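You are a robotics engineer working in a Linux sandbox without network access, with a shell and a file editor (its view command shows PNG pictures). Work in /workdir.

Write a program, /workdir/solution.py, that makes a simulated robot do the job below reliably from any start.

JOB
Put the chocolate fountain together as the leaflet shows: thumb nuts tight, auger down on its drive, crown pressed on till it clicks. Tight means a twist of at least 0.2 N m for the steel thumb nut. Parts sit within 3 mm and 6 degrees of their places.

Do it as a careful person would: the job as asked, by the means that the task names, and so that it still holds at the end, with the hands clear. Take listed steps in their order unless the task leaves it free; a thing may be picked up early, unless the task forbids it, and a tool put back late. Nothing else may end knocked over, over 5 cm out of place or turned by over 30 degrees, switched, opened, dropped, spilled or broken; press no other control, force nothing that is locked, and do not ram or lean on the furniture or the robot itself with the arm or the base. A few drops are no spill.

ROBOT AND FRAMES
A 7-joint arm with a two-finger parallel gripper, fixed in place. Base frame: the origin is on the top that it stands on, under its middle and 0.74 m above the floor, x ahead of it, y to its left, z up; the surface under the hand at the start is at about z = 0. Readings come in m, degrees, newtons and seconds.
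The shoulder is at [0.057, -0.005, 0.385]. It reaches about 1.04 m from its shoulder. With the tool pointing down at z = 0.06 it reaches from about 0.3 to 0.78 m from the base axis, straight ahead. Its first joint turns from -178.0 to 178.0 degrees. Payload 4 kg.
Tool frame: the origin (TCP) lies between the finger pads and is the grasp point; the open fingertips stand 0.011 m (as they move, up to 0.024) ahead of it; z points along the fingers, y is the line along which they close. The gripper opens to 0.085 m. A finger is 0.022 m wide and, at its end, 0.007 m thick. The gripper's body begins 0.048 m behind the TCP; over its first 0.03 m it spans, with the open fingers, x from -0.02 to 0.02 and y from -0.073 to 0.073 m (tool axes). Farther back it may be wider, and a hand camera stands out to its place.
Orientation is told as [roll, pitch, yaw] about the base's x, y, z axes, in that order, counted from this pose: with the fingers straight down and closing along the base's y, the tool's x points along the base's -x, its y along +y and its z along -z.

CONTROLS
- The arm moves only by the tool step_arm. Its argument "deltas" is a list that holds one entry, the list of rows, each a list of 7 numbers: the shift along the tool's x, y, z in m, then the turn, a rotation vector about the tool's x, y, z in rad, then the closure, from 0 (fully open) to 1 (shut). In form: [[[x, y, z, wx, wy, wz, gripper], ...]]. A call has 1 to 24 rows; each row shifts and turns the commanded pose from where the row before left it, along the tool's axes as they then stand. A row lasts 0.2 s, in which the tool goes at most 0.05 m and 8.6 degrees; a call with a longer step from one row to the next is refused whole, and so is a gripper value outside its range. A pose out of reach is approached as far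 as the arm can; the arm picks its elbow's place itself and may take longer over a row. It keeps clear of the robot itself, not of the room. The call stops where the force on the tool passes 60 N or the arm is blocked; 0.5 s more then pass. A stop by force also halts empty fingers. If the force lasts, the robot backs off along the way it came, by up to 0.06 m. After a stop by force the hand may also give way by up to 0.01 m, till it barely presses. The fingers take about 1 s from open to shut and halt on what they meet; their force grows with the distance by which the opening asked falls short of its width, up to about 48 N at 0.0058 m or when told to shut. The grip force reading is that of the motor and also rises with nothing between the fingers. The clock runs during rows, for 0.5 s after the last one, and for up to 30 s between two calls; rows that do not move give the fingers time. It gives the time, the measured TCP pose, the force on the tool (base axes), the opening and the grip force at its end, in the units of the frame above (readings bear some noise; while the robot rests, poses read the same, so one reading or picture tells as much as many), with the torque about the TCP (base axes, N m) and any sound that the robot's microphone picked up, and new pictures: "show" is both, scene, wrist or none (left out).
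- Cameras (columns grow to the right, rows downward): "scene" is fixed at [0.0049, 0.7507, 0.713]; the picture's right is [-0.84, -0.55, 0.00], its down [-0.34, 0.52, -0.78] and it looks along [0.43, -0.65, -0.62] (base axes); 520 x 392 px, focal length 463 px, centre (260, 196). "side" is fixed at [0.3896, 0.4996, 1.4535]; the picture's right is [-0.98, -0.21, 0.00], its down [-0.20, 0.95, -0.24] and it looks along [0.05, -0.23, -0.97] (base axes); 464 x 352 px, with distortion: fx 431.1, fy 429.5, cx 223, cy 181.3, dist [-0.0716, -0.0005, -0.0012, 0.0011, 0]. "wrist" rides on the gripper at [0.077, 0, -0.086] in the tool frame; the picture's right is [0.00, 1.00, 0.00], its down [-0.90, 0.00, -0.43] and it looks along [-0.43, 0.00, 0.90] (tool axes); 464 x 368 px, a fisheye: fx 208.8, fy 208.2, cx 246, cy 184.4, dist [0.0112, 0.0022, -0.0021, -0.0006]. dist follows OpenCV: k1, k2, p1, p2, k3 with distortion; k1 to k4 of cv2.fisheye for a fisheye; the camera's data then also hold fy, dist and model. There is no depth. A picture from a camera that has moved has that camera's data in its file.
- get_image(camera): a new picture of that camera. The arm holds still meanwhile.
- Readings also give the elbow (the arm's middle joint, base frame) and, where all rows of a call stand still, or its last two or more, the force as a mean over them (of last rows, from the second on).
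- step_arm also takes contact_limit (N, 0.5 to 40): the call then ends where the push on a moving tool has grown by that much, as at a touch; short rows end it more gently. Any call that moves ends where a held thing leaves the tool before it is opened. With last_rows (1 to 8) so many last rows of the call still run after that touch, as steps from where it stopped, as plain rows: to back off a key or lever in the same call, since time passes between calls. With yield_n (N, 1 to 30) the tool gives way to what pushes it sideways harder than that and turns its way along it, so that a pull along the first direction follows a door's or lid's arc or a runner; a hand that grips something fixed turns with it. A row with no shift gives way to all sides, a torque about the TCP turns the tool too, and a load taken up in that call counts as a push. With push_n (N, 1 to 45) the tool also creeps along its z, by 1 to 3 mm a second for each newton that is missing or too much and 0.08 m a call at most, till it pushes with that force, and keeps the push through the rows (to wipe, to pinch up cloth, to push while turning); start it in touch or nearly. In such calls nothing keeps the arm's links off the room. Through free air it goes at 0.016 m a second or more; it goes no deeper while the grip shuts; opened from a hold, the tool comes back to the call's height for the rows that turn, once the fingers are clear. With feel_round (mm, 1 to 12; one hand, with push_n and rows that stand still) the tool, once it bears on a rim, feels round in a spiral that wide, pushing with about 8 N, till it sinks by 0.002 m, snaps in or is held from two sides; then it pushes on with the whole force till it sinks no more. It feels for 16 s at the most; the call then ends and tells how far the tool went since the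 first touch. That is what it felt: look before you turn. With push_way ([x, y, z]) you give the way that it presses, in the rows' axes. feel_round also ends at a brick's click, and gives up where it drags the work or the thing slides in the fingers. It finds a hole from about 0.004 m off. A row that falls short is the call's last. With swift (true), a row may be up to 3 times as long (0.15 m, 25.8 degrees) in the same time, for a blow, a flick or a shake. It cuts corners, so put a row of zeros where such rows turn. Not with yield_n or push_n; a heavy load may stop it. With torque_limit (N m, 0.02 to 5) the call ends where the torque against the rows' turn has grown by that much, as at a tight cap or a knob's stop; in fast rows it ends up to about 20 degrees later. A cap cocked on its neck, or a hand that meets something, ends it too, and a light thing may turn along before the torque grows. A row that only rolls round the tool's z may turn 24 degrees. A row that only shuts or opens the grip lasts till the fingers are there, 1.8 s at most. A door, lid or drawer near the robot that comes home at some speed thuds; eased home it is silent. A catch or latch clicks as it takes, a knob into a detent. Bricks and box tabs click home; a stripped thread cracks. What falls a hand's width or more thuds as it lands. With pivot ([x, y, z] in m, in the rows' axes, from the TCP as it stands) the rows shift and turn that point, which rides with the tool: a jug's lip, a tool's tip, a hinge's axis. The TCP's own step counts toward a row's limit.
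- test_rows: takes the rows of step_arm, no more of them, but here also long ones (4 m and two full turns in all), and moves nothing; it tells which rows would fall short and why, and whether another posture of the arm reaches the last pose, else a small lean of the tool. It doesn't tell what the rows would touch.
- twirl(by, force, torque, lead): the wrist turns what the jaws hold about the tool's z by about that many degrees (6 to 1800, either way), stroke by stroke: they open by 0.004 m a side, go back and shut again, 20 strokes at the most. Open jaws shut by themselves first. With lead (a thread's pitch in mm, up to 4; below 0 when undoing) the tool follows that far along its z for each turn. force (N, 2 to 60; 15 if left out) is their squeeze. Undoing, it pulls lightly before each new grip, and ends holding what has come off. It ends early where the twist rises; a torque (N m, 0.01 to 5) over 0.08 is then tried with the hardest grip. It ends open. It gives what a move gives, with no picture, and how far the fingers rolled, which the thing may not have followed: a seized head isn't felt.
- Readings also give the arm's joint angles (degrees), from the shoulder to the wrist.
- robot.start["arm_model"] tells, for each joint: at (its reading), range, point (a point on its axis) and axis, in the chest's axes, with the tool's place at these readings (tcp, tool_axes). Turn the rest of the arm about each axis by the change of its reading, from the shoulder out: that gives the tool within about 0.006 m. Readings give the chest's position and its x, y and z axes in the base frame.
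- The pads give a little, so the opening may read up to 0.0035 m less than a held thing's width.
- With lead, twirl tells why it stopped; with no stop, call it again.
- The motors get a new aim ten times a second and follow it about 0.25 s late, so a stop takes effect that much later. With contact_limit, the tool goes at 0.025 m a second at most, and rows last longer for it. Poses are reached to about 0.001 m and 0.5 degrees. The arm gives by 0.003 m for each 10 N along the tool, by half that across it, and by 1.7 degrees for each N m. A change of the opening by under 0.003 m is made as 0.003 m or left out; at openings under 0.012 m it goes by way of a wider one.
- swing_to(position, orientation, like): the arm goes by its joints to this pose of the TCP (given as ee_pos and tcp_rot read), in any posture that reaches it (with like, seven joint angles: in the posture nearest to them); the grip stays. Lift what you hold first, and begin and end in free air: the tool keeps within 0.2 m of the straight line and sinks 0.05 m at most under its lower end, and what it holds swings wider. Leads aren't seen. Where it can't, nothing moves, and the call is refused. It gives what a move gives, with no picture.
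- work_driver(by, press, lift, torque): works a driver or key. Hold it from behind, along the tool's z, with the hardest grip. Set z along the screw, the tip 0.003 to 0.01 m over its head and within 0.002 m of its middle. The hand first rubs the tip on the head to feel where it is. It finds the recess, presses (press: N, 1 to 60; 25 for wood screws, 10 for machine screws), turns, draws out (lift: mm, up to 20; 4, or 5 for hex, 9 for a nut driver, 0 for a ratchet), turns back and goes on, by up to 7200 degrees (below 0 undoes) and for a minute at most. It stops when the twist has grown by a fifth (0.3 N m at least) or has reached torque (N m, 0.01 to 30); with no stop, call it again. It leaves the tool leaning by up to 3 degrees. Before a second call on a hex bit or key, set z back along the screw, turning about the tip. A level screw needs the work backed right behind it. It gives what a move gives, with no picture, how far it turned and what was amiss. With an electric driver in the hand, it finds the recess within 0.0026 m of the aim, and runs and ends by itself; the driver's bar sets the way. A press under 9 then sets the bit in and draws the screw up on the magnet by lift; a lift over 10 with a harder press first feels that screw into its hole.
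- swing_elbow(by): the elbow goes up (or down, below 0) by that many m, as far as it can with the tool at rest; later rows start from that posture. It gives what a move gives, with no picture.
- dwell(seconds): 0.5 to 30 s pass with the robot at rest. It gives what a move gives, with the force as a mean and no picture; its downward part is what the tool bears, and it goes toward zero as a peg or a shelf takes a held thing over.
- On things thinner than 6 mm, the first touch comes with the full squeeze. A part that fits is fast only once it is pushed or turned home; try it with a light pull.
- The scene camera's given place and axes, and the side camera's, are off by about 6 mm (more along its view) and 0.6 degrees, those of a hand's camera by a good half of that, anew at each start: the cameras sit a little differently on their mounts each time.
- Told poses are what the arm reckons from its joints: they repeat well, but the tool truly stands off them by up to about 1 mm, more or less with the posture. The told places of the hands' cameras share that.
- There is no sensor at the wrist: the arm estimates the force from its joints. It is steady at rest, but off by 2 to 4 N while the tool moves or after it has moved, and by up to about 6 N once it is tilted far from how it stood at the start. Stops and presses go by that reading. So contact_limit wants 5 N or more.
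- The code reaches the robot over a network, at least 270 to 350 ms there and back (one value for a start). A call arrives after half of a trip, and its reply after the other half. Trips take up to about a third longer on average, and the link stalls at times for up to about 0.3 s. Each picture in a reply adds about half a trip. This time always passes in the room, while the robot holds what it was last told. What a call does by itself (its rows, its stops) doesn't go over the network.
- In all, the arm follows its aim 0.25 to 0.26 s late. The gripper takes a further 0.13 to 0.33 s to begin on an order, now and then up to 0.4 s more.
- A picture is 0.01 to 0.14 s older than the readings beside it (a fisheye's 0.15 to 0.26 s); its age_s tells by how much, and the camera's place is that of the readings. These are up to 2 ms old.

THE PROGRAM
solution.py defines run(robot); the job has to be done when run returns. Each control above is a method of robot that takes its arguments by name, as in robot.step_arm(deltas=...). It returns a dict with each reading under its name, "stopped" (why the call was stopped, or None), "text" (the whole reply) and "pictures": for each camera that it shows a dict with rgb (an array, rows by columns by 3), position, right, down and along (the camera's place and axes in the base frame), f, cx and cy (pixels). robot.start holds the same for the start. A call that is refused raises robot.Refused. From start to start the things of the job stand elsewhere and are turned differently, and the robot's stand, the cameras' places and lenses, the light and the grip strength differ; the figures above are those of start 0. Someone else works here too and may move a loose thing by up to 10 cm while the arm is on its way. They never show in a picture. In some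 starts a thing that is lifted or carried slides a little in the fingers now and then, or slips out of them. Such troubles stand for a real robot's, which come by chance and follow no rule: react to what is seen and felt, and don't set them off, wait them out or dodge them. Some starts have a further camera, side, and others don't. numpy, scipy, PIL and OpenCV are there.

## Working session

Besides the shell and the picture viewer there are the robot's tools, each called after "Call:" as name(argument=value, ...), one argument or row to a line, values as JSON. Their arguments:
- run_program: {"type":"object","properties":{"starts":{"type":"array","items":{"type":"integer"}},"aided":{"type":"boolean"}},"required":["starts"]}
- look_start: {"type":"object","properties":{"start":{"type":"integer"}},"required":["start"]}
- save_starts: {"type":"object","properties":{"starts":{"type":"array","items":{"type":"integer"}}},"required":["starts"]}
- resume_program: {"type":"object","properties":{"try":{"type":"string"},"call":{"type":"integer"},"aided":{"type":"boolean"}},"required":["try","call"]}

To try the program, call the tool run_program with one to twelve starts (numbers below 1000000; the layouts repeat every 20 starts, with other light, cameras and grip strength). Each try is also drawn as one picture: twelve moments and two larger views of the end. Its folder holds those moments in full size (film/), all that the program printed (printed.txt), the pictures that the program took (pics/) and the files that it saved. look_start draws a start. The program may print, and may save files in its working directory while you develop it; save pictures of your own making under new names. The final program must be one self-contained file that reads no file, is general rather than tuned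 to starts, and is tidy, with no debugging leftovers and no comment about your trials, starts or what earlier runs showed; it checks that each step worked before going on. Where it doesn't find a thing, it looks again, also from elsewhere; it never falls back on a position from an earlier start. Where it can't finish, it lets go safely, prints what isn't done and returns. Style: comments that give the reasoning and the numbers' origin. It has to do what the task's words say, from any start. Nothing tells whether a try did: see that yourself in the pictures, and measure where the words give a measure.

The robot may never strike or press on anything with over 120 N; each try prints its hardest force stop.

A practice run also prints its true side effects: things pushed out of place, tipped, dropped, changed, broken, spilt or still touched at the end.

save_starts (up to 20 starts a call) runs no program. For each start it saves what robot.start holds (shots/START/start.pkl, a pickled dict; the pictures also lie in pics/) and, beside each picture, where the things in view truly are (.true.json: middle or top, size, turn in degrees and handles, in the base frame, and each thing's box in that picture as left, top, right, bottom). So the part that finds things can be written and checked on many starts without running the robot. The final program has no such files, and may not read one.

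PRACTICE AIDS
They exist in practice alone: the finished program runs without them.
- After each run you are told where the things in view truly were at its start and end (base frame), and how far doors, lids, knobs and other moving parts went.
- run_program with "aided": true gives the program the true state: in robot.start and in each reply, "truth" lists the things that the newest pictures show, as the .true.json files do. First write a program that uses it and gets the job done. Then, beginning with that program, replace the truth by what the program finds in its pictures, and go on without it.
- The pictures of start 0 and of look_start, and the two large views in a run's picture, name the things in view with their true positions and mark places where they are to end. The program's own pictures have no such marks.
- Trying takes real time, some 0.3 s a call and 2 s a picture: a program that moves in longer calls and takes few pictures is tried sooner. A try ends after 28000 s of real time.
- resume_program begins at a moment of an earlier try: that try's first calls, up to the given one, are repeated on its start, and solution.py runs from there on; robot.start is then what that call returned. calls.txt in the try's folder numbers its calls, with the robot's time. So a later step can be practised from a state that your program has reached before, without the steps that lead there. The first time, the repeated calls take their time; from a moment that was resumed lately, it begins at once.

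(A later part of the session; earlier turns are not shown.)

```bash
cd /workdir && cat src/d_view.py src/e_parts.py
```

```text
# ---------------------------------------------------------------------------- pictures

def blurred(image, sigma):
    return cv2.GaussianBlur(image, (0, 0), sigma)


def sample(image, uv):
    """The image's values at a two-dimensional array of pixel places."""
    return cv2.remap(image, uv.astype(np.float32), None, cv2.INTER_LINEAR)


def edge_tensor(image, sigma, reach, floor):
    """Per pixel the products of the slopes (xx, xy, yy), summed over the colours.

    They are scaled by the strongest edge within `reach` pixels, so that a faint edge on dull
    steel counts nearly as much as a glint.  `floor` is the slope of the picture's grain.
    """
    smooth = blurred(image, sigma)
    gx, gy = (cv2.Sobel(smooth, cv2.CV_32F, *order, scale=1 / 8) for order in ((1, 0), (0, 1)))
    tensor = np.dstack([(a * b).mean(axis=2) for a, b in ((gx, gx), (gx, gy), (gy, gy))])
    strongest = cv2.dilate(tensor[..., 0] + tensor[..., 2], np.ones((2 * reach + 1,) * 2))
    return tensor / (blurred(strongest, reach / 2) + floor ** 2)[..., None]


class View:
    """A picture of the hand camera, and where it was taken from."""

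    def __init__(self, picture, p, axes, opening, mount):
        self.rgb = picture['rgb'].astype(np.float32)
        self.told = (np.array(picture['position']),
                     np.array([picture[name] for name in ('right', 'down', 'along')]))
        self.focal = np.array([picture['f'], picture['fy']])
        self.centre = np.array([picture['cx'], picture['cy']])
        self.lens = [*picture['dist'][::-1], 1]
        self.hand = placed(hand_balls(opening), p, axes)
        self.hand = self.hand[(self.hand[:, :3] - p) @ axes[:, 2] > -0.085]
        self.tensors = {}
        self.set_mount(mount)

    def set_mount(self, mount):
        """mount: how the camera's true place and turn differ from the told ones, in its axes."""
        position, basis = self.told
        self.origin, self.basis = position + mount[:3] @ basis, rot_of(mount[3:]).T @ basis

    def pixels(self, points):
        own = (points - self.origin) @ self.basis.T
        off = np.hypot(own[..., 0], own[..., 1]) + 1e-12
        angle = np.arctan2(off, own[..., 2])
        scale = angle * np.polyval(self.lens, angle * angle) / off
        return own[..., :2] * scale[..., None] * self.focal + self.centre

    def sights(self, uv):
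        """The lines of sight through pixels."""
        flat = (uv - self.centre) / self.focal
        bent = np.linalg.norm(flat, axis=-1, keepdims=True) + 1e-12
        angle = bent / np.polyval(self.lens, bent * bent)
        angle = bent / np.polyval(self.lens, angle * angle)
        return np.concatenate([flat / bent * np.sin(angle), np.cos(angle)], -1) @ self.basis

    @cached_property
    def in_lens(self):
        """1 inside the fisheye's image circle, which ends 63 degrees off its axis."""
        mask = np.zeros(self.rgb.shape[:2], np.float32)
        cv2.circle(mask, tuple(map(int, self.centre)), int(1.1 * self.focal[0]), 1, -1)
        mask[:2], mask[-2:], mask[:, :2], mask[:, -2:] = 0, 0, 0, 0
        return mask

    @cached_property
    def open_view(self):
        """1 where the picture shows the room and not the hand."""
        mask = self.in_lens.copy()
        for ball, uv in zip(self.hand, self.pixels(self.hand[:, :3])):
            size = self.focal[0] * (ball[3] + 0.002) / np.linalg.norm(ball[:3] - self.origin)
            cv2.circle(mask, tuple(map(int, uv)), int(size) + 1, 0, -1)
        return mask

    def edges(self, blur):
        """The edge tensor at twice the picture's size, so that it can be read between pixels.

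        With a blur (pixels) it serves a search in steps, and the hand's own edges are left out.
        """
        if blur not in self.tensors:
            large = cv2.resize(self.rgb, None, fx=2, fy=2, interpolation=cv2.INTER_CUBIC)
            tensor = edge_tensor(large, 1.4 if blur else 1.0, 3, 1.5)
            if blur:
                room = cv2.resize(self.open_view, None, fx=2, fy=2)
                tensor = blurred(tensor * room[..., None], 2 * blur)
            self.tensors[blur] = tensor
        return self.tensors[blur]

    def shows(self, points):
        """For each point whether it is in the picture and not behind the hand."""
        sight = points - self.origin
        far = np.linalg.norm(sight, axis=1, keepdims=True)
        offsets = self.hand[:, :3] - self.origin
        along = np.minimum(sight / far @ offsets.T, far)
        miss = (offsets ** 2).sum(axis=1) - 2 * along * (sight / far @ offsets.T) + along ** 2
        hidden = (miss < (self.hand[:, 3] + 0.0005) ** 2).any(axis=1)
        return (sample(self.in_lens, self.pixels(points)[None])[0] > 0.9) & ~hidden

    def hues(self, grid):
        """The shares of red, green and blue at a two-dimensional array of points."""
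        rgb = sample(self.rgb, self.pixels(grid)) + 10      # so that black comes out grey
        return rgb / rgb.sum(axis=-1, keepdims=True)

    def edge_match(self, points, tangents, blur=0):
        """0 to 1 for each point of a drawn edge: how well the picture has an edge along it."""
        uv = self.pixels(points)
        way = self.pixels(points + 1e-4 * tangents) - uv
        x, y = way[..., 0], way[..., 1]
        t = sample(self.edges(blur), 2 * uv + 0.5)
        across = (t[..., 0] * y * y - 2 * t[..., 1] * x * y + t[..., 2] * x * x) / (x * x + y * y)
        # An edge that crosses the drawn one speaks against it.
        return np.maximum(2 * across - t[..., 0] - t[..., 2], -0.1)


# ---------------------------------------------------------------------------- fitting shapes

Pose = namedtuple('Pose', 'foot axes score')


def circle(radius, z, x=0.0):
    """A level circle as rows (point, tangent)."""
    a = np.linspace(0, 2 * np.pi, int(np.clip(2600 * radius, 20, 90)), endpoint=False)
    c, s = np.cos(a), np.sin(a)
    return np.c_[x + radius * c, radius * s, z + 0 * a, -s, c, 0 * a]


def line(a, b):
    way = np.subtract(b, a)
    count = min(int(np.linalg.norm(way) / 0.002) + 2, 24)
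    return np.c_[np.linspace(a, b, count), np.tile(way / np.linalg.norm(way), (count, 1))]


class Shape:
    """The edges that a thing shows, about the middle of its foot.  Sizes are given in mm.

    circles: (radius, z) or (radius, z, x).  rods, of which the two flanks show: (radius, bottom,
    top, x).  body, which hides edges and is in the arm's way: rings (inner, outer, bottom, top).
    """

    def __init__(self, circles, body=(), rods=(), lines=()):
        self.body, self.rods = np.array(body) / 1000, np.array(rods) / 1000
        self.edges = np.vstack([circle(*np.divide(c, 1000)) for c in circles]
                               + [line(*ends) for ends in np.array(lines) / 1000])
        self.radius = max([ring[1] for ring in self.body], default=0)
        self.height = self.edges[:, 2].max()

    def wire(self, eye):
        """The edges in sight from a point of the thing's own frame."""
        wire = [self.edges]
        for radius, bottom, top, x in self.rods:
            to_eye = eye - [x, 0, 0]
            off = np.degrees(np.arccos(radius / max(np.hypot(*to_eye[:2]), radius)))
            for side in (off, -off) if off else ():
                flank = [x, 0, 0] + radius * heading(bearing(to_eye) + side)
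                wire.append(line(at(flank, bottom), at(flank, top)))
        wire = np.vstack(wire)
        sight = eye - wire[:, :3]
        sight /= np.linalg.norm(sight, axis=1, keepdims=True)
        way = wire[:, None, :3] + np.geomspace(0.001, 0.2, 40)[:, None] * sight[:, None]
        rho, z = np.hypot(way[..., 0], way[..., 1]), way[..., 2]
        hidden = np.zeros(rho.shape, bool)
        for inner, outer, bottom, top in self.body:
            hidden |= (rho > inner + 1e-4) & (rho < outer - 1e-4) & (z > bottom) & (z < top)
        hidden[0] = False       # never none at all
        return wire[~hidden.any(axis=1)]


def fit(views, shape, foot, axes, spread):
    """The pose near the given one that lays a shape's edges best on those in the pictures.

    spread: how far off it may be, along its own x, y, z in mm and about them in degrees.
    The score runs from 0 to 1; it is lowered where little of the thing is in sight.
    """
    wires = [shape.wire((view.origin - foot) @ axes) for view in views]
    seen = [wire[view.shows(foot + wire[:, :3] @ axes.T)] for view, wire in zip(views, wires)]
    if not any(map(len, seen)):
        return Pose(foot, axes, 0.0)
    count = max(sum(map(len, seen)), 0.6 * max(map(len, wires)))
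    spread = np.r_[np.divide(spread[:3], 1000), np.radians(spread[3:])]
    middle = np.vstack(seen)[:, :3].mean(axis=0) * UP      # turns about it shift the edges least

    def poses(changes):
        turned = axes @ rot_of(changes[:, 3:])
        return foot + (changes[:, :3] + middle) @ axes.T - turned @ middle, turned

    def scores(changes):
        feet, turned = poses(changes)
        turned = turned.transpose(0, 2, 1)
        return sum(view.edge_match(feet[:, None] + own[:, :3] @ turned, own[:, 3:] @ turned).sum(1)
                   for view, own in zip(views, seen) if len(own)) / count

    # A cloud of poses is drawn together round its best ones; unlike a descent it gets past the
    # side peaks that the reflections in the steel make.
    rng = np.random.default_rng(0)
    cloud = rng.normal(size=(900, 6))
    for shrink in 0.3 * 0.68 ** np.arange(10):
        value = scores(cloud * spread) - 0.004 * (cloud[:, spread > 0] ** 2).sum(axis=1)
        best = cloud[np.argsort(-value)[:16]]
        parent, other, one, two = rng.integers(16, size=(4, 240))
        cloud = np.vstack([best, best[np.minimum(parent, other)] + 0.4 * (best[one] - best[two])
                           + shrink * rng.normal(size=(240, 6))])
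    feet, turned = poses(best[:1] * spread)
    return Pose(feet[0], turned[0], float(scores(best[:1] * spread)[0]))


def rough_scores(views, shape, feet, axes, coarse=1):
    """Scores of a shape at many places close to each other; what is out of sight counts 0."""
    total = np.zeros(len(feet))
    for view in views:
        wire = shape.wire((view.origin - feet.mean(axis=0)) @ axes)
        wire = wire[::len(wire) // 70 + 1]
        total += view.edge_match(feet[:, None] + wire[:, :3] @ axes.T, wire[:, 3:] @ axes.T,
                                 blur=0.6 * coarse).mean(axis=1)
    return total


def search(views, shape, centre, reach, floor, tilt):
    """Likely poses of a round shape that stands (tilt 0) or lies, the best first.

    floor gives for level places the height of its foot, or nan where it cannot be.
    """
    # Steps of 1.5 pixels; a long shape that lies needs many headings and gets by with 3 pixels.
    coarse = 2 if tilt and shape.height > 0.1 else 1
    step = 0.007 * coarse * min(np.linalg.norm(view.origin - centre) for view in views)
    ticks = np.arange(-reach, reach, step)
    grid = np.dstack(np.meshgrid(centre[0] + ticks, centre[1] + ticks, 0.0, indexing='ij'))
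    grid[..., 2] = floor(grid[..., :2])
    found = []
    for yaw in range(0, 360, 15 if coarse == 1 else 5) if tilt else (0,):
        axes = rot_z(yaw) @ rot_of([np.radians(tilt), 0, 0])
        feet, scores = grid - at(axes[:, 2], 0) * shape.height / 2, np.zeros(grid.shape[:2])
        for i, j in itertools.product(range(0, len(ticks), 24), repeat=2):
            tile, free = feet[i:i + 24, j:j + 24], np.isfinite(grid[i:i + 24, j:j + 24, 2])
            if free.any():
                scores[i:i + 24, j:j + 24][free] = rough_scores(views, shape, tile[free], axes,
                                                                coarse)
        peaks = (scores == maximum_filter(scores, 7)) & (scores > 0.4 * scores.max())
        found += [Pose(foot, axes, score) for foot, score in zip(feet[peaks], scores[peaks])]
    return sorted(found, key=lambda pose: -pose.score)


def best_turn(views, shape, foot):
    """The axes at which a shape that is the same after half a turn fits best."""
    return max((rot_z(yaw) for yaw in range(0, 180, 2)),
               key=lambda axes: rough_scores(views, shape, foot[None], axes)[0])


def green_board(view):
    """Middle, axes and half sizes of the green board that the small parts lie on, or None."""
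    ticks = np.arange(-0.7, 0.7, 0.004)
    grid = np.dstack(np.meshgrid(view.origin[0] + ticks, view.origin[1] + ticks, BOARD_TOP))
    # Green makes up 0.38 of the board's colour, and no more than 0.34 of anything near it.
    green = (view.hues(grid)[..., 1] > 0.358) & (sample(view.open_view, view.pixels(grid)) > 0.9)
    green = cv2.morphologyEx(green.astype(np.uint8), cv2.MORPH_OPEN, np.ones((3, 3)))
    count, labels, stats, _ = cv2.connectedComponentsWithStats(green)
    if count < 2 or stats[1:, cv2.CC_STAT_AREA].max() * 0.004 ** 2 < 0.03:
        return None
    inside = grid[labels == 1 + stats[1:, cv2.CC_STAT_AREA].argmax()]
    middle, sizes, yaw = cv2.minAreaRect(inside[:, :2].astype(np.float32))
    return at(middle, BOARD_TOP), rot_z(yaw), np.array(sizes) / 2


def printed_points(first, second):
    """Places of the corners of print and the like, from two pictures taken a few cm apart."""
    greys = [cv2.cvtColor(v.rgb, cv2.COLOR_RGB2GRAY).astype(np.uint8) for v in (first, second)]
    room = cv2.erode(first.open_view, np.ones((13, 13))).astype(np.uint8)
    here = cv2.goodFeaturesToTrack(greys[0], 1500, 0.004, 4, mask=room)
    there = cv2.calcOpticalFlowPyrLK(*greys, here, None, winSize=(13, 13))[0]
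    back = cv2.calcOpticalFlowPyrLK(*greys[::-1], there, None, winSize=(13, 13))[0]
    same = np.linalg.norm(back - here, axis=2)[:, 0] < 0.5
    a, b = first.sights(here[same, 0]), second.sights(there[same, 0])
    across = np.cross(a, b)
    far = ((np.cross(second.origin - first.origin, b) * across).sum(axis=1)
           / ((across ** 2).sum(axis=1) + 1e-12))
    points = first.origin + far[:, None] * a
    return points[np.linalg.norm(second.pixels(points) - there[same, 0], axis=1) < 0.7]


# ---------------------------------------------------------------------------- the fountain

STUD = 52       # mm from the bowl's middle to each stud, and from the column's to each hole


def tier_shape(rim):
    return Shape([(19.8, 42), (22.4, 42), (19.8, 24.5), (rim - 0.5, 3)],
                 [(19.8, 22.4, 24.5, 42), (20, rim / 2 + 12, 0, 22), (20, rim - 4, 0, 8),
                  (20, rim, 0, 3)])


COLUMN_FOOT = [((a * x0, y0, 3), (a * x1, y1, 3)) for a in (1, -1)
               for x0, y0, x1, y1 in ((24, 12, 64, 12), (24, -12, 64, -12), (66, -10, 66, 10))]
SHAPES = {
    'bowl': Shape([(104, 93.5), (98.8, 92), (89.5, 67)], [(98.8, 104, 0, 92)]),
    'studs': Shape([(r, z, x) for r, z in ((7.5, 72), (3, 93)) for x in (STUD, -STUD)],
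                   rods=[(*rod, x) for rod in ((7.5, 60, 72), (3, 74, 93)) for x in (STUD, -STUD)]),
    'seal': Shape([(12.8, 8), (6.5, 7.5), (12.8, 0), (6.5, 0)], [(6.5, 12.8, 0, 7.5)]),
    'column': Shape([(17.3, 170), (19, 170), (4, 3, STUD), (4, 3, -STUD)],
                    [(17.3, 19, 0, 170), (0, 23, 42, 47)], [(19, 55, 165, 0)], COLUMN_FOOT),
    'tube': Shape([(17.3, 170), (19, 170)], [(17.3, 19, 0, 170)], [(19, 55, 165, 0)]),
    # Seen from above, a lying column shows its flanks best, and its foot only edge-on.
    'lying column': Shape([(19, 170), (23, 45)], [(0, 19, 0, 170)],
                          [(19, z, z + 36, 0) for z in (5, 55, 93, 131)], COLUMN_FOOT[::3]),
    'nut': Shape([(13.2, 15), (4.3, 15), (13.2, 5), (7.8, 0), (4.3, 0)],
                 [(4.3, 13.2, 5, 15), (4.3, 7.8, 0, 5)], [(13.2, 6, 14, 0)]),
    'auger': Shape([(6, 200), (14.3, 33)], [(0, 13.8, 33, 160), (0, 6, 0, 200)],
                   [(6, 170, 200, 0), (14, 36, 150, 0)]),
    'tip': Shape([(6, 200)], [(0, 6, 0, 200)], [(6, 178, 200, 0)]),
    'large': tier_shape(70),
    'middle': tier_shape(56),
    'small': tier_shape(43.5),
    'sleeve': Shape([(23, 23), (19.8, 23), (22.8, 0), (19.8, 0)], [(19.8, 22.8, 0, 23)]),
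    'crown': Shape([(28.5, 28), (27, 28), (21, 13), (12, 12.5)], [(27, 28.5, 20, 28),
                                                                  (19, 22, 0, 12)]),
}
SMALL_PARTS = ('seal', 'sleeve 1', 'sleeve 2', 'column', 'auger', 'crown', 'nut 1', 'nut 2')
TIERS = ('large', 'middle', 'small')
# What can come to lie on its side: its tilt then, and the height of its foot over the ground.
LYING = {'column': (91.8, 0.0244), 'auger': (90, 0.014), 'sleeve': (90, 0.0228),
         'nut': (90, 0.0128)}
# Scores above which a search takes a thing as found; shiny steel scores lower than dull faces.
SURE = {'bowl': 0.28, 'seal': 0.38, 'column': 0.26, 'nut': 0.42, 'auger': 0.26, 'large': 0.28,
        'middle': 0.28, 'small': 0.26, 'sleeve': 0.32, 'crown': 0.26}


def kind(name):
    return name.split()[0]


def stands(pose):
    return pose.axes[2, 2] > 0.7


def lies(pose):
    return abs(pose.axes[2, 2]) < 0.7


def middle_of(name, pose):
    return pose.foot + SHAPES[kind(name)].height / 2 * pose.axes[:, 2]


def leeway(name, pose, mm):
    """The spread for the fit of a resting part whose place may be off by some mm."""
    spin = min(mm, 2) * (name == 'column')          # the rest are round
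    if not lies(pose):
        return mm, mm, 0, 0, 0, spin
    swerve = mm if SHAPES[kind(name)].height > 0.1 else 3 * mm
    return mm, 0.2 * mm, 1.5 * mm, 0.15 * mm, swerve, 3 * spin


def body_balls(name):
    """A part as balls about its foot."""
    rods = []
    for inner, outer, bottom, top in SHAPES[kind(name)].body:
        radius = min((outer - inner) / 2 + 0.002, 0.012)
        inset = min(radius, (top - bottom) / 2)
        rods += [beads(at((outer - radius) * heading(a), bottom + inset),
                       at((outer - radius) * heading(a), top - inset), max(radius, 0.005))
                 for a in range(0, 360, 45)]
    if name == 'column':
        rods.append(beads((-0.058, 0, 0.006), (0.058, 0, 0.006), 0.012))
    return np.vstack(rods)


def is_red(views, pose):
    """Whether there is red where the seal's top face would be: red's share is 0.5 there."""
    ring = pose.foot + circle(0.0097, 0.008)[None, :, :3] @ pose.axes.T
    return max(np.median(view.hues(ring)[..., 0]) for view in views) > 0.44
```

```bash
cd /workdir && cat src/f_bench.py src/g_hand.py
```

```text
# ---------------------------------------------------------------------------- finding things

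def view_pose(target, distance, side, lean):
    """The hand's pose that has the target in the picture's upper half, clear of the fingers."""
    axes = hand_axes(side, lean)
    sight = axes @ rot_y(-17.5) @ UP        # 8 degrees above the camera's axis
    return target - distance * sight - axes @ CAMERA_IN_HAND, axes


class Bench:
    """Where the things are, as far as the hand camera has told."""

    def __init__(self, arm):
        self.arm, self.room = arm, arm.room
        self.mount = np.zeros(6)
        self.things = {}
        self.board = None
        self.high_views = []

    def look(self):
        arm = self.arm
        picture = arm.robot.get_image(camera='wrist')['pictures']['wrist']
        return View(picture, arm.p, arm.axes, min(arm.gap, WIDEST), self.mount)

    def look_at(self, target, distance, turn=0, lean=-10, aside=0.0):
        """A picture of a place, as near to the wanted viewpoint as the arm gets.

        turn: where the camera is to be, counted from the robot's side of the target.
        aside: how far the target is to lie off the picture's middle.
        """
        options, hand = [], self.arm.balls()
        for more, swerve, tip in itertools.product((0, 0.04, 0.1, 0.18), (0, 20, -20, 45, -45, 90),
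                                                   (0, -12, 12, -25, 25)):
            side = bearing(-target) + turn + swerve
            pose = view_pose(target + aside * heading(side + 90), distance + more, side, lean + tip)
            if self.room.clearance(placed(hand, *pose)) > 0.026:
                options.append((1500 * more + 3 * abs(swerve) + 2 * abs(tip), [pose], None))
        self.arm.go_to_best(options)
        return self.look()

    def look_aside(self):
        """A picture from 5 cm to the side, and as much higher as the hand needs to get there."""
        (p, axes), hand = self.arm.aim, self.arm.balls()
        poses = [(p + rise * UP + aside * axes[:, 1], axes)
                 for rise in (0.03, 0.06, 0.1, 0.15) for aside in (0.05, -0.05)]
        self.arm.go_to_best([(50 * rank, [pose], None) for rank, pose in enumerate(poses)
                             if self.room.clearance(placed(hand, *pose)) > 0.026])
        return self.look()

    def note(self, name, pose):
        self.things[name] = pose
        x, y, z = pose.foot
        if stands(pose):
            rings = [(x, y, inner, outer, z + bottom, z + top)
                     for inner, outer, bottom, top in SHAPES[kind(name)].body]
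            rings += [(*(pose.foot + s * pose.axes[:, 0])[:2], 0, 0.015, z, z + 0.003)
                      for s in (-0.055, -0.032, 0.032, 0.055) if name == 'column']
        else:
            rings = [(x, y, 0, r, z - r, z + r)
                     for x, y, z, r in placed(body_balls(name), pose.foot, pose.axes)]
        self.room.rings[name] = rings

    def forget(self, name):
        self.things.pop(name, None)
        self.room.rings.pop(name, None)

    def note_board(self, view):
        self.board = green_board(view) or self.board
        if self.board:
            middle, axes, half = self.board
            faces = [[*(s * axes[:, i]), s * axes[:, i] @ middle + half[i]]
                     for i in (0, 1) for s in (1, -1)]
            self.room.blocks['board'] = np.array(faces + [[*UP, BOARD_TOP]])

    def on_board(self, xy):
        middle, axes, half = self.board
        return (np.abs((xy[..., :2] - middle[:2]) @ axes[:2, :2]) < half).all(axis=-1)

    def floor(self, name, xy, lying):
        """Height of a part's foot at level places; nan where it cannot be."""
        on_board, radius = self.on_board(xy), SHAPES[kind(name)].radius
        z = np.where(on_board, BOARD_TOP, TRAY_TOP if name in TIERS else 0)
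        if name == 'auger' and not lying:           # it stands only in its hole in the board
            z = np.where(on_board, 0.004, np.nan)
        for other, pose in self.things.items():
            off = np.linalg.norm(xy - middle_of(other, pose)[:2], axis=-1)
            if other != name:
                z[off < SHAPES[kind(other)].radius + 0.7 * radius] = np.nan
            if other == 'bowl' and kind(name) in ('seal', 'nut') and self.high_views:
                z[off < 0.075] = BOWL_FLOOR         # where one may have dropped
        return z + LYING[kind(name)][1] if lying else z

    def find(self, name, views, centre, reach, lying=False):
        """Look for a thing round a place and note it; true if it is there."""
        shape, found = SHAPES['lying column' if name == 'column' and lying else kind(name)], []
        any_turn = name == 'column' and not lying
        for guess in search(views, SHAPES['tube'] if any_turn else shape, centre, reach,
                            lambda xy: self.floor(name, xy, lying),
                            LYING[kind(name)][0] if lying else 0)[:16 if lying else 8]:
            axes = best_turn(views, shape, guess.foot) if any_turn else guess.axes
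            pose = fit(views, shape, guess.foot, axes, leeway(name, guess, 2.5))
            if pose.score > SURE[kind(name)] and is_red(views, pose) == (name == 'seal'):
                found.append(pose)
        if found:
            self.note(name, max(found, key=lambda pose: pose.score))
        return bool(found)

    def calibrate(self, views, names, spread):
        """Find the camera's true place on the hand from small round parts seen from many sides."""
        sightings = []
        marks = np.array([self.things[name].foot + 0.012 * UP for name in names])
        for view, (index, name) in itertools.product(views, enumerate(names)):
            pose = fit([view], SHAPES[kind(name)], self.things[name].foot, UPRIGHT,
                       (spread, spread, 0, 0, 0, 0))
            if pose.score > SURE[kind(name)]:
                sightings.append((view, index, view.pixels(pose.foot + 0.012 * UP)))

        def misses(x):
            for view in views:
                view.set_mount(x[:6])
            moved = marks + np.c_[x[6:].reshape(-1, 2), np.zeros(len(marks))]
            pixels = np.ravel([view.pixels(moved[index]) - uv for view, index, uv in sightings])
            # Sightings scatter by 0.25 pixels; the mount is told to be good to 4 mm, 0.35 degrees.
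            return np.r_[pixels / 0.25, x[:3] / 0.004, x[3:6] / np.radians(0.35), x[6:] / 0.05]

        start = np.r_[self.mount, np.zeros(2 * len(marks))]
        x = least_squares(misses, start, loss='soft_l1', x_scale=0.001).x
        misses(x)
        self.mount = x[:6]
        for name, shift in zip(names, x[6:].reshape(-1, 2)):
            self.note(name, self.things[name]._replace(foot=self.things[name].foot + at(shift, 0)))

    def note_leaflet(self, points):
        """Mark whatever stands high and is none of the fountain's parts: that is the leaflet."""
        points = points[(points[:, 2] > 0.04) & (points[:, 2] < 0.32) & ~self.on_board(points)
                        & (np.hypot(points[:, 0], points[:, 1]) > 0.22)]
        for name, pose in self.things.items():
            off = np.linalg.norm(points[:, :2] - pose.foot[:2], axis=1)
            points = points[off > SHAPES[kind(name)].radius + 0.04]
        company = (np.linalg.norm(points[:, None] - points, axis=2) < 0.04).sum(axis=1)
        posts = {tuple(p[:2] // 0.03): p for p in sorted(points[company > 4], key=lambda p: p[2])}
        self.room.rings['leaflet'] = [(x, y, 0, 0.03, 0, z + 0.02) for x, y, z in posts.values()]

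    def survey(self):
        """Find everything from above, where the hand cannot meet anything."""
        arm = self.arm
        self.room.blocks['unknown'] = np.array([[*UP, 0.27]])       # the leaflet is the tallest
        arm.shift(max(0.42 - arm.p[2], 0.01) * UP)
        # The stand may face the table or look along it to the right: either way, half left is free.
        views = []
        for direction in (45, 20, 70):
            views.append(self.look_at(0.5 * heading(direction), 0.6, lean=-5))
            self.note_board(views[-1])
            if self.board and self.find('bowl', views[-1:], self.board[0], 0.6):
                break
        else:
            raise Trouble('the base and the board of parts are not in sight')
        views.append(self.look_at(self.board[0], 0.42))
        self.note_board(views[-1])
        middle, bowl = self.board[0], self.things['bowl'].foot
        marks = [name for name in ('seal', 'sleeve 1', 'sleeve 2')
                 if self.find(name, views[-1:], middle, 0.22)]
        views.append(self.look_at(middle, 0.42, turn=-100))
        # The tiers and the leaflet lie beyond the base: two pairs of pictures look that way.
        back, beyond = heading(bearing(middle - bowl)), []
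        for ahead, lean in ((0.2, 0), (0.45, 20)):
            target = bowl - ahead * back
            beyond.append(self.look_at(target, 0.62, wrap(bearing(back) - bearing(-target)), lean))
            arm.shift(0.035 * back)
            beyond.append(self.look())
        self.calibrate(views + beyond[:2], marks, 4)
        for name in SMALL_PARTS:
            if name not in self.things:
                self.find(name, views[-2:], middle, 0.22)
        for name in TIERS:
            self.find(name, beyond[::2], bowl - 0.3 * back, 0.33)
        self.note_leaflet(np.vstack([printed_points(*beyond[:2]), printed_points(*beyond[2:])]))
        for name in SMALL_PARTS + TIERS:
            if name not in self.things:
                self.find_again(name, bowl - 0.3 * back if name in TIERS else middle)
        self.high_views = views
        del self.room.blocks['unknown']

    def look_closely(self):
        """Calibrate the camera from near by."""
        names = [name for name, pose in self.things.items()
                 if kind(name) in ('seal', 'sleeve', 'nut') and stands(pose)]
        middle = np.mean([self.things[name].foot for name in names], axis=0) + 0.012 * UP
        # Opposite sides tell the camera's sideways offset; shifts tell its distance and roll.
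        views = [self.look_at(middle, 0.21, turn, lean, aside) for turn, lean, aside in
                 ((-80, 10, 0.09), (-80, 10, -0.09), (80, -15, -0.09), (80, -15, 0.09))]
        self.calibrate(self.high_views + views, names, 2)

    def measure_base(self, shown):
        """Measure the base from opposite sides, so that errors of the camera's mount cancel.

        shown: what tells its turn, the bare 'studs' or the 'column'; None if that is hidden.
        """
        for _ in range(2):
            old = self.things['bowl']
            views = [self.look_at(at(old.foot, 0.075), 0.2 if shown == 'studs' else 0.3, turn, -17)
                     for turn in (70, -70)]
            bowl = fit(views, SHAPES['bowl'], old.foot, UPRIGHT, (4, 4, 0, 0, 0, 0))
            if bowl.score > SURE['bowl']:
                break
            self.find_again('bowl', old.foot)
        else:
            raise Trouble('the base cannot be measured')
        turn = 0
        if shown:
            shape, foot = SHAPES[shown], at(bowl.foot, 0 if shown == 'studs' else 0.072)
            axes = fit(views, shape, foot, best_turn(views, shape, foot),
                       (0.3, 0.3, 0, 0, 0, 2)).axes
            turn = wrap(bearing(axes[:, 0]) - bearing(old.axes[:, 0]), 180)     # studs keep order
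        DBG('base moved',fm(1000*(bowl.foot-old.foot)[:2]),'turn %.1f'%turn,'%.2f'%bowl.score)
        self.note('bowl', bowl._replace(axes=rot_z(turn) @ old.axes))

    def still_there(self, name, view):
        """Measure a resting part afresh in a close picture; false if it has left its place."""
        old, shape = self.things[name], SHAPES[kind(name)]
        pose = fit([view], shape, old.foot, old.axes, leeway(name, old, 3))
        if kind(name) == 'nut' or (name == 'auger' and lies(old)):
            # From afar, these look the same when turned end for end.
            other = fit([view], shape, old.foot + shape.height * old.axes[:, 2],
                        old.axes @ rot_y(180), leeway(name, old, 3))
            DBG('ends',name,'%.2f %.2f'%(pose.score,other.score))
            pose = other if other.score > pose.score + 0.04 else pose
        DBG('there',name,fm(1000*(pose.foot-old.foot)),'%.2f'%pose.score)
        if pose.score < 0.7 * SURE[kind(name)]:
            return False
        self.note(name, pose)
        return True

    def find_again(self, name, near):
        """Look for a part round a place, then farther off, each time from two sides."""
        self.forget(name)
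        for distance, reach, turns in ((0.3, 0.14, (0, 70)), (0.45, 0.3, (-70, 30))):
            views = [self.look_at(at(near, 0.02), distance, turn) for turn in turns]
            if self.find(name, views, near, reach) or (
                    kind(name) in LYING and self.find(name, views, near, reach, lying=True)):
                DBG('found',name,fm(1000*self.things[name].foot),fm(self.things[name].axes[:,2]),'%.2f'%self.things[name].score)
                return
        raise Trouble(f'the {kind(name)} is not to be found')


# ---------------------------------------------------------------------------- handling parts

# width: as the jaws read it.  hold: height of the grip above the part's foot.  depth: how far
# ahead of the TCP that point lies.  leans: of the hand, the preferred one first.  mouth: height
# in the part of the hole that has to find its mate.  play: half of what that hole forgives.
Grip = namedtuple('Grip', 'width hold depth leans mouth play')
GRIPS = {
    'seal': Grip(0.026, 0.0065, 0.0205, (0, 8, -8), 0, 0.002),
    'column': Grip(0.038, 0.152, 0.008, (15, 22, 8, 30), 0, 0.0008),
    'nut': Grip(0.026, 0.011, 0.018, (20, 26, 32, 38, 44), 0, 0.001),
    'auger': Grip(0.012, 0.188, 0.018, (0, 10, -10, 18, -18), 0, 0.002),
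    # What goes down the column is held from the side, so that the palm passes the auger's tip.
    'large': Grip(0.045, 0.040, 0.011, (-62, -66, -58), 0.0245, 0.0012),
    'middle': Grip(0.045, 0.040, 0.011, (-54, -58, -50, -62), 0.0245, 0.0012),
    'small': Grip(0.045, 0.040, 0.011, (-42, -35, -50, -58), 0.0245, 0.0012),
    'sleeve': Grip(0.0455, 0.018, 0.011, (-56, -60, -52, -45, -64), 0, 0.0012),
    'crown': Grip(0.055, 0.022, 0.010, (0, 8, -8, 16), 0, 0.0015),
}
# A long part that lies is gripped at a slant and brought upright on the way; the column is then
# held nearer to its balance.
LYING_GRIPS = {'column': GRIPS['column']._replace(hold=0.1, leans=(45, 52, 40, 60)),
               'auger': GRIPS['auger']._replace(leans=(45, -45, 35, -55, 55, -65))}
ALL_SIDES = range(0, 360, 15)


def grip_pose(grip, foot, side, lean, top=UP):
    """The hand's pose on a part whose axis points along `top`."""
    axes = hand_axes(side, lean)
    # The pads, 0.022 wide, keep their lower corner 2 mm above the part's foot.
    corner = (fingertip(grip.width) - grip.depth) * -axes[2, 2] + 0.011 * abs(axes[2, 0])
    return foot + max(grip.hold, corner + 0.002) * top - grip.depth * axes[:, 2], axes


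class Hand:
    """Takes a part, keeps track of how it sits in the fingers, and sets it down."""

    def __init__(self, bench):
        self.bench, self.arm, self.room = bench, bench.arm, bench.room
        self.name = None        # of the held part
        self.part = None        # its Pose in the tool frame
        self.source = None      # the hand's pose where it was taken
        self.grip = None

    def opening(self, spare):
        return min(self.grip.width + spare, WIDEST)

    def crowding(self, pose, lift, spare, skip):
        """A cost for how near the open hand comes to other things on its way down to a pose."""
        ground = 'board' if self.bench.on_board(pose[0] + 0.018 * pose[1][:, 2]) else 'table'
        hand = hand_balls(self.opening(spare))
        gap = min(self.room.clearance(placed(hand, *raised(pose, h)), (ground, *skip))
                  for h in np.linspace(0, lift, 4))
        return 3000 * max(0, 0.012 - gap) if gap > 0.003 else np.inf

    def ways_to_take(self, name, lean):
        """The ways down onto a part that give the hand this lean once the part is upright."""
        part = self.bench.things[name]
        if lies(part):
            side, tipped = bearing(part.axes[:, 2]) + 180 * (lean > 0), lean - 90 * np.sign(lean)
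            poses = [grip_pose(self.grip, part.foot, side, tipped, part.axes[:, 2])]
        else:
            across = bearing(part.axes[:, 1])
            poses = [grip_pose(self.grip, part.foot, side, lean)
                     for side in ((across, across + 180) if name == 'column' else ALL_SIDES)]
        return [(self.crowding(pose, 0.06, 0.024, [name]), [raised(pose, 0.06), pose], lean)
                for pose in poses]

    def ways_to_tip(self, name):
        """The ways to grip a small fallen part leaning one way, and set it down leaning the other.

        That turns it by a right angle: from upside down onto its side, and from there upright.
        """
        part, shape = self.bench.things[name], SHAPES[kind(name)]
        top, ways = part.axes[:, 2], []
        ground = part.foot[2] - (LYING[kind(name)][1] if lies(part) else shape.height)
        spot = part.foot + 0.014 * top      # the least height at which slanted pads can hold
        for side, lean in itertools.product([bearing(top)] if lies(part) else ALL_SIDES, (45, -45)):
            side += 180 * (lean < 0)        # the hand starts on the side of the part's top
            first = grip_pose(GRIPS['nut'], at(spot, max(spot[2] - 0.014, ground)), side, lean)
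            over, last = (grip_pose(GRIPS['nut'], at(spot, ground), side, a) for a in (0, -lean))
            ways.append((sum(self.crowding(p, 0.06, 0.024, [name]) for p in (first, over, last)),
                         [raised(first, 0.06), first, raised(over, 0.06), last], None))
        return ways

    def best_lean(self, name, places):
        """The lean that suits both where the part is and places(lean), where it is to go."""
        arm, costs = self.arm, {}
        for rank, lean in enumerate(self.grip.leans):
            if costs and min(costs.values()) < 25 * rank + 60:
                break
            pick = next(arm.ranked(self.ways_to_take(name, lean), arm.q), None)
            place = pick and next(arm.ranked(places(lean), pick.q), None)
            if place:
                costs[lean] = pick.cost + place.cost + 25 * rank
        if not costs:
            raise Trouble('no grip for it is within reach')
        return min(costs, key=costs.get)

    def come_to(self, name, ways):
        """Bring the open jaws round a part.  Returns the poses that follow in the chosen way,
        moved as the part was seen to be, or None if it is not as it was noted."""
        arm, bench = self.arm, self.bench
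        old = bench.things[name]
        arm.jaws(self.opening(0.024))
        _, *poses = arm.go_to_best(ways).poses
        if bench.still_there(name, bench.look()):
            new = bench.things[name]
            if new.axes[:, 2] @ old.axes[:, 2] < 0:
                return None
            turn = rot_z(bearing(new.axes[:, 0]) - bearing(old.axes[:, 0]))
            poses = [(new.foot + turn @ (p - old.foot), turn @ axes) for p, axes in poses]
            arm.move(raised(poses[0], 0.04))
            if (not arm.move(poses[0], step=0.005, contact_limit=10)
                    and bench.still_there(name, bench.look())
                    and np.linalg.norm(bench.things[name].foot - new.foot) < 0.005):
                return poses
            arm.move(raised(poses[0], 0.06))
        print(f'{name}: not where it was, looking again')
        bench.find_again(name, middle_of(name, old))
        return None

    def lift(self, name):
        """Shut the jaws on a part, note how it sits in them, and lift it."""
        arm, bench = self.arm, self.bench
        self.source = arm.aim
        arm.jaws(max(self.grip.width - 0.012, 0))       # far enough under its width for full force
        if abs(arm.gap - self.grip.width) > 0.004:
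            raise Trouble(f'the jaws closed to {1000 * arm.gap:.0f} mm')
        # The jaws have centred it.  It still rests, so one picture tells its place exactly.
        part, across = bench.things[name], arm.axes[:, 1]
        held = part.foot + part.axes[:, 2] * (part.axes[:, 2] @ (arm.p - part.foot))
        turn = 0 if name == 'column' else wrap(bearing(across) - bearing(part.axes[:, 0]), 180)
        bench.forget(name)
        self.name = name
        self.hold(fit([bench.look()], SHAPES[kind(name)],
                      part.foot - across * (across @ (held - arm.p)), rot_z(turn) @ part.axes,
                      leeway(name, part, 0.6)))
        arm.shift(0.06 * UP, step=0.015)

    def take(self, name, places):
        """Pick a part up so that it can go to places(lean); returns that lean."""
        arm, bench = self.arm, self.bench
        for _ in range(9):          # a nut that lies upside down takes four rounds
            part, self.grip = bench.things[name], GRIPS[kind(name)]
            if stands(part) or name in LYING_GRIPS:
                self.grip = self.grip if stands(part) else LYING_GRIPS[name]
                lean = self.best_lean(name, places)
                if self.come_to(name, self.ways_to_take(name, lean)):
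                    self.lift(name)
                    return lean
            elif poses := self.come_to(name, self.ways_to_tip(name)):
                print(f'{name}: it has fallen over, turning it up')
                self.lift(name)
                arm.move(poses[1], raised(poses[2], 0.04), turn=6)
                arm.touch_down(poses[2])
                self.let_go()
                self.withdraw()
                bench.find_again(name, middle_of(name, part))
        raise Trouble('could not get hold of it')

    def hold(self, pose):
        arm = self.arm
        self.part = Pose((pose.foot - arm.p) @ arm.axes, arm.axes.T @ pose.axes, pose.score)
        arm.load = placed(body_balls(self.name), self.part.foot, self.part.axes)

    def held_pose(self):
        arm = self.arm
        return Pose(arm.p + arm.axes @ self.part.foot, arm.axes @ self.part.axes, self.part.score)

    def holds(self):
        return bool(self.name) and abs(self.arm.gap - self.grip.width) < 0.006

    def check_hold(self, view):
        """See whether the part has slid in the fingers, and note how it sits now."""
        name, old, grip = self.name, self.held_pose(), self.grip
        if not self.holds():
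            raise Lost('the jaws are empty')
        # Its own x runs from pad to pad: it can sink, and pivot about that line.  One picture
        # tells distance poorly, so a shift along the line of sight is read as sinking.
        pivot, spin = {'auger': (0.5, 0), 'nut': (0.5, 0), 'column': (1.5, 2)}.get(kind(name), (2, 0))
        new = fit([view], SHAPES[kind(name)], old.foot, old.axes, (0.5, 0.3, 3, pivot, 0.2, spin))
        if new.score < 0.7 * old.score:
            wide = fit([view], SHAPES[kind(name)], old.foot, old.axes,
                       (0.7, 3, 6, 3.5 * pivot, 0.5, spin))
            new = wide if wide.score > new.score + 0.05 else new
        holes = np.array([[side * STUD / 1000 * (name == 'column'), 0, grip.mouth]
                          for side in (1, -1)])
        shifts = new.foot - old.foot + holes @ (new.axes - old.axes).T
        sunk, aside = abs(shifts[0, 2]), np.hypot(*shifts.T[:2]).max()
        tilt = np.degrees(np.linalg.norm(np.cross(old.axes[:, 2], new.axes[:, 2])))
        DBG('hold',name,fm(1000*shifts.mean(0)@old.axes),'%.1f'%(1000*aside),'tilt %.1f'%tilt,'s %.2f/%.2f'%(new.score,old.score))
        if new.score < 0.2:
            return
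        if sunk > 0.0025 and kind(name) in ('column', 'nut'):
            # Their holes forgive less than such a reading may be off: they get a new grip.
            raise Trouble('it has slid in the fingers')
        if aside > grip.play or sunk > 0.003 or tilt > 5:
            self.hold(new._replace(score=old.score))

    def pose_for(self, foot, yaw=None):
        """The hand's nearest pose that has the part upright with its foot at a place."""
        axes = self.arm.aim[1]
        axes = rot_of(np.cross(axes @ self.part.axes[:, 2], UP)) @ axes
        if yaw is not None:
            axes = rot_z(wrap(yaw - bearing(axes @ self.part.axes[:, 0]), 180)) @ axes
        return foot - axes @ self.part.foot, axes

    def sink(self, place, z, step, limit, yaw=None):
        """Lower the part toward a height till it meets something; the height that it got to."""
        self.arm.move(self.pose_for(at(place, z), yaw), step=step, contact_limit=limit)
        return self.held_pose().foot[2]

    def enter(self, place, rim, past, yaw):
        """Start the part on its mate; where it is stopped, try round about.  Returns where.

        rim: height of its foot when it meets its mate.  past: a height that shows it is on.
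        """
        offsets = [np.zeros(3)] + [2 * self.grip.play * ring * heading(a + 30 * ring)
                                   for ring in (1, 2) for a in (0, 180, 60, 240, 120, 300)]
        for offset in offsets:
            self.sink(place + offset, rim + 0.008, 0.005, SLIDE, yaw)
            self.check_hold(self.bench.look())
            self.sink(place + offset, rim + 0.006, 0.005, SLIDE, yaw)
            stop = self.sink(place + offset, past - 0.004, 0.002, TOUCH, yaw)
            DBG('enter',self.name,fm(1000*offset[:2]),'stop %.1f'%(1000*stop),fm(self.arm.force))
            if stop < past:
                return place + offset
            self.arm.shift(max(rim + 0.006 - stop, 0.004) * UP, step=0.004)
        raise Trouble('it does not go onto its place')

    def set_down(self, place, early):
        """Lower the part till it bears on its place, which may be up to `early` higher."""
        stop = self.held_pose().foot[2]
        for _ in range(4):          # rubbing on the way down can end a move as a touch does
            if stop > place[2] + early + 0.006:
                stop = self.sink(place, place[2] + early + 0.003, 0.005, SLIDE)
        for _ in range(3):
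            stop = self.sink(place, place[2] - 0.010, 0.002, TOUCH)
            DBG('down',self.name,'stop %.1f'%(1000*(stop-place[2])),fm(self.arm.force))
            if stop < place[2] + early:
                break
        if not place[2] - 0.008 < stop < place[2] + early + 0.005:
            raise Trouble('it does not come to rest at the right height')

    def let_go(self):
        """Open the jaws; the part is noted where they leave it."""
        self.bench.note(self.name, self.held_pose())
        self.name, self.arm.load = None, None
        self.arm.jaws(self.opening(0.016))

    def withdraw(self):
        arm = self.arm
        back = arm.aim[0] - 0.03 * arm.aim[1][:, 2]
        arm.move((back, arm.aim[1]), (back + 0.03 * UP, arm.aim[1]), step=0.015)

    def put_back(self):
        """Return the held part to where it was taken."""
        self.arm.go_to_best([(0, [raised(self.source, 0.06), self.source], None)])
        self.arm.touch_down(self.source)
        self.let_go()
```

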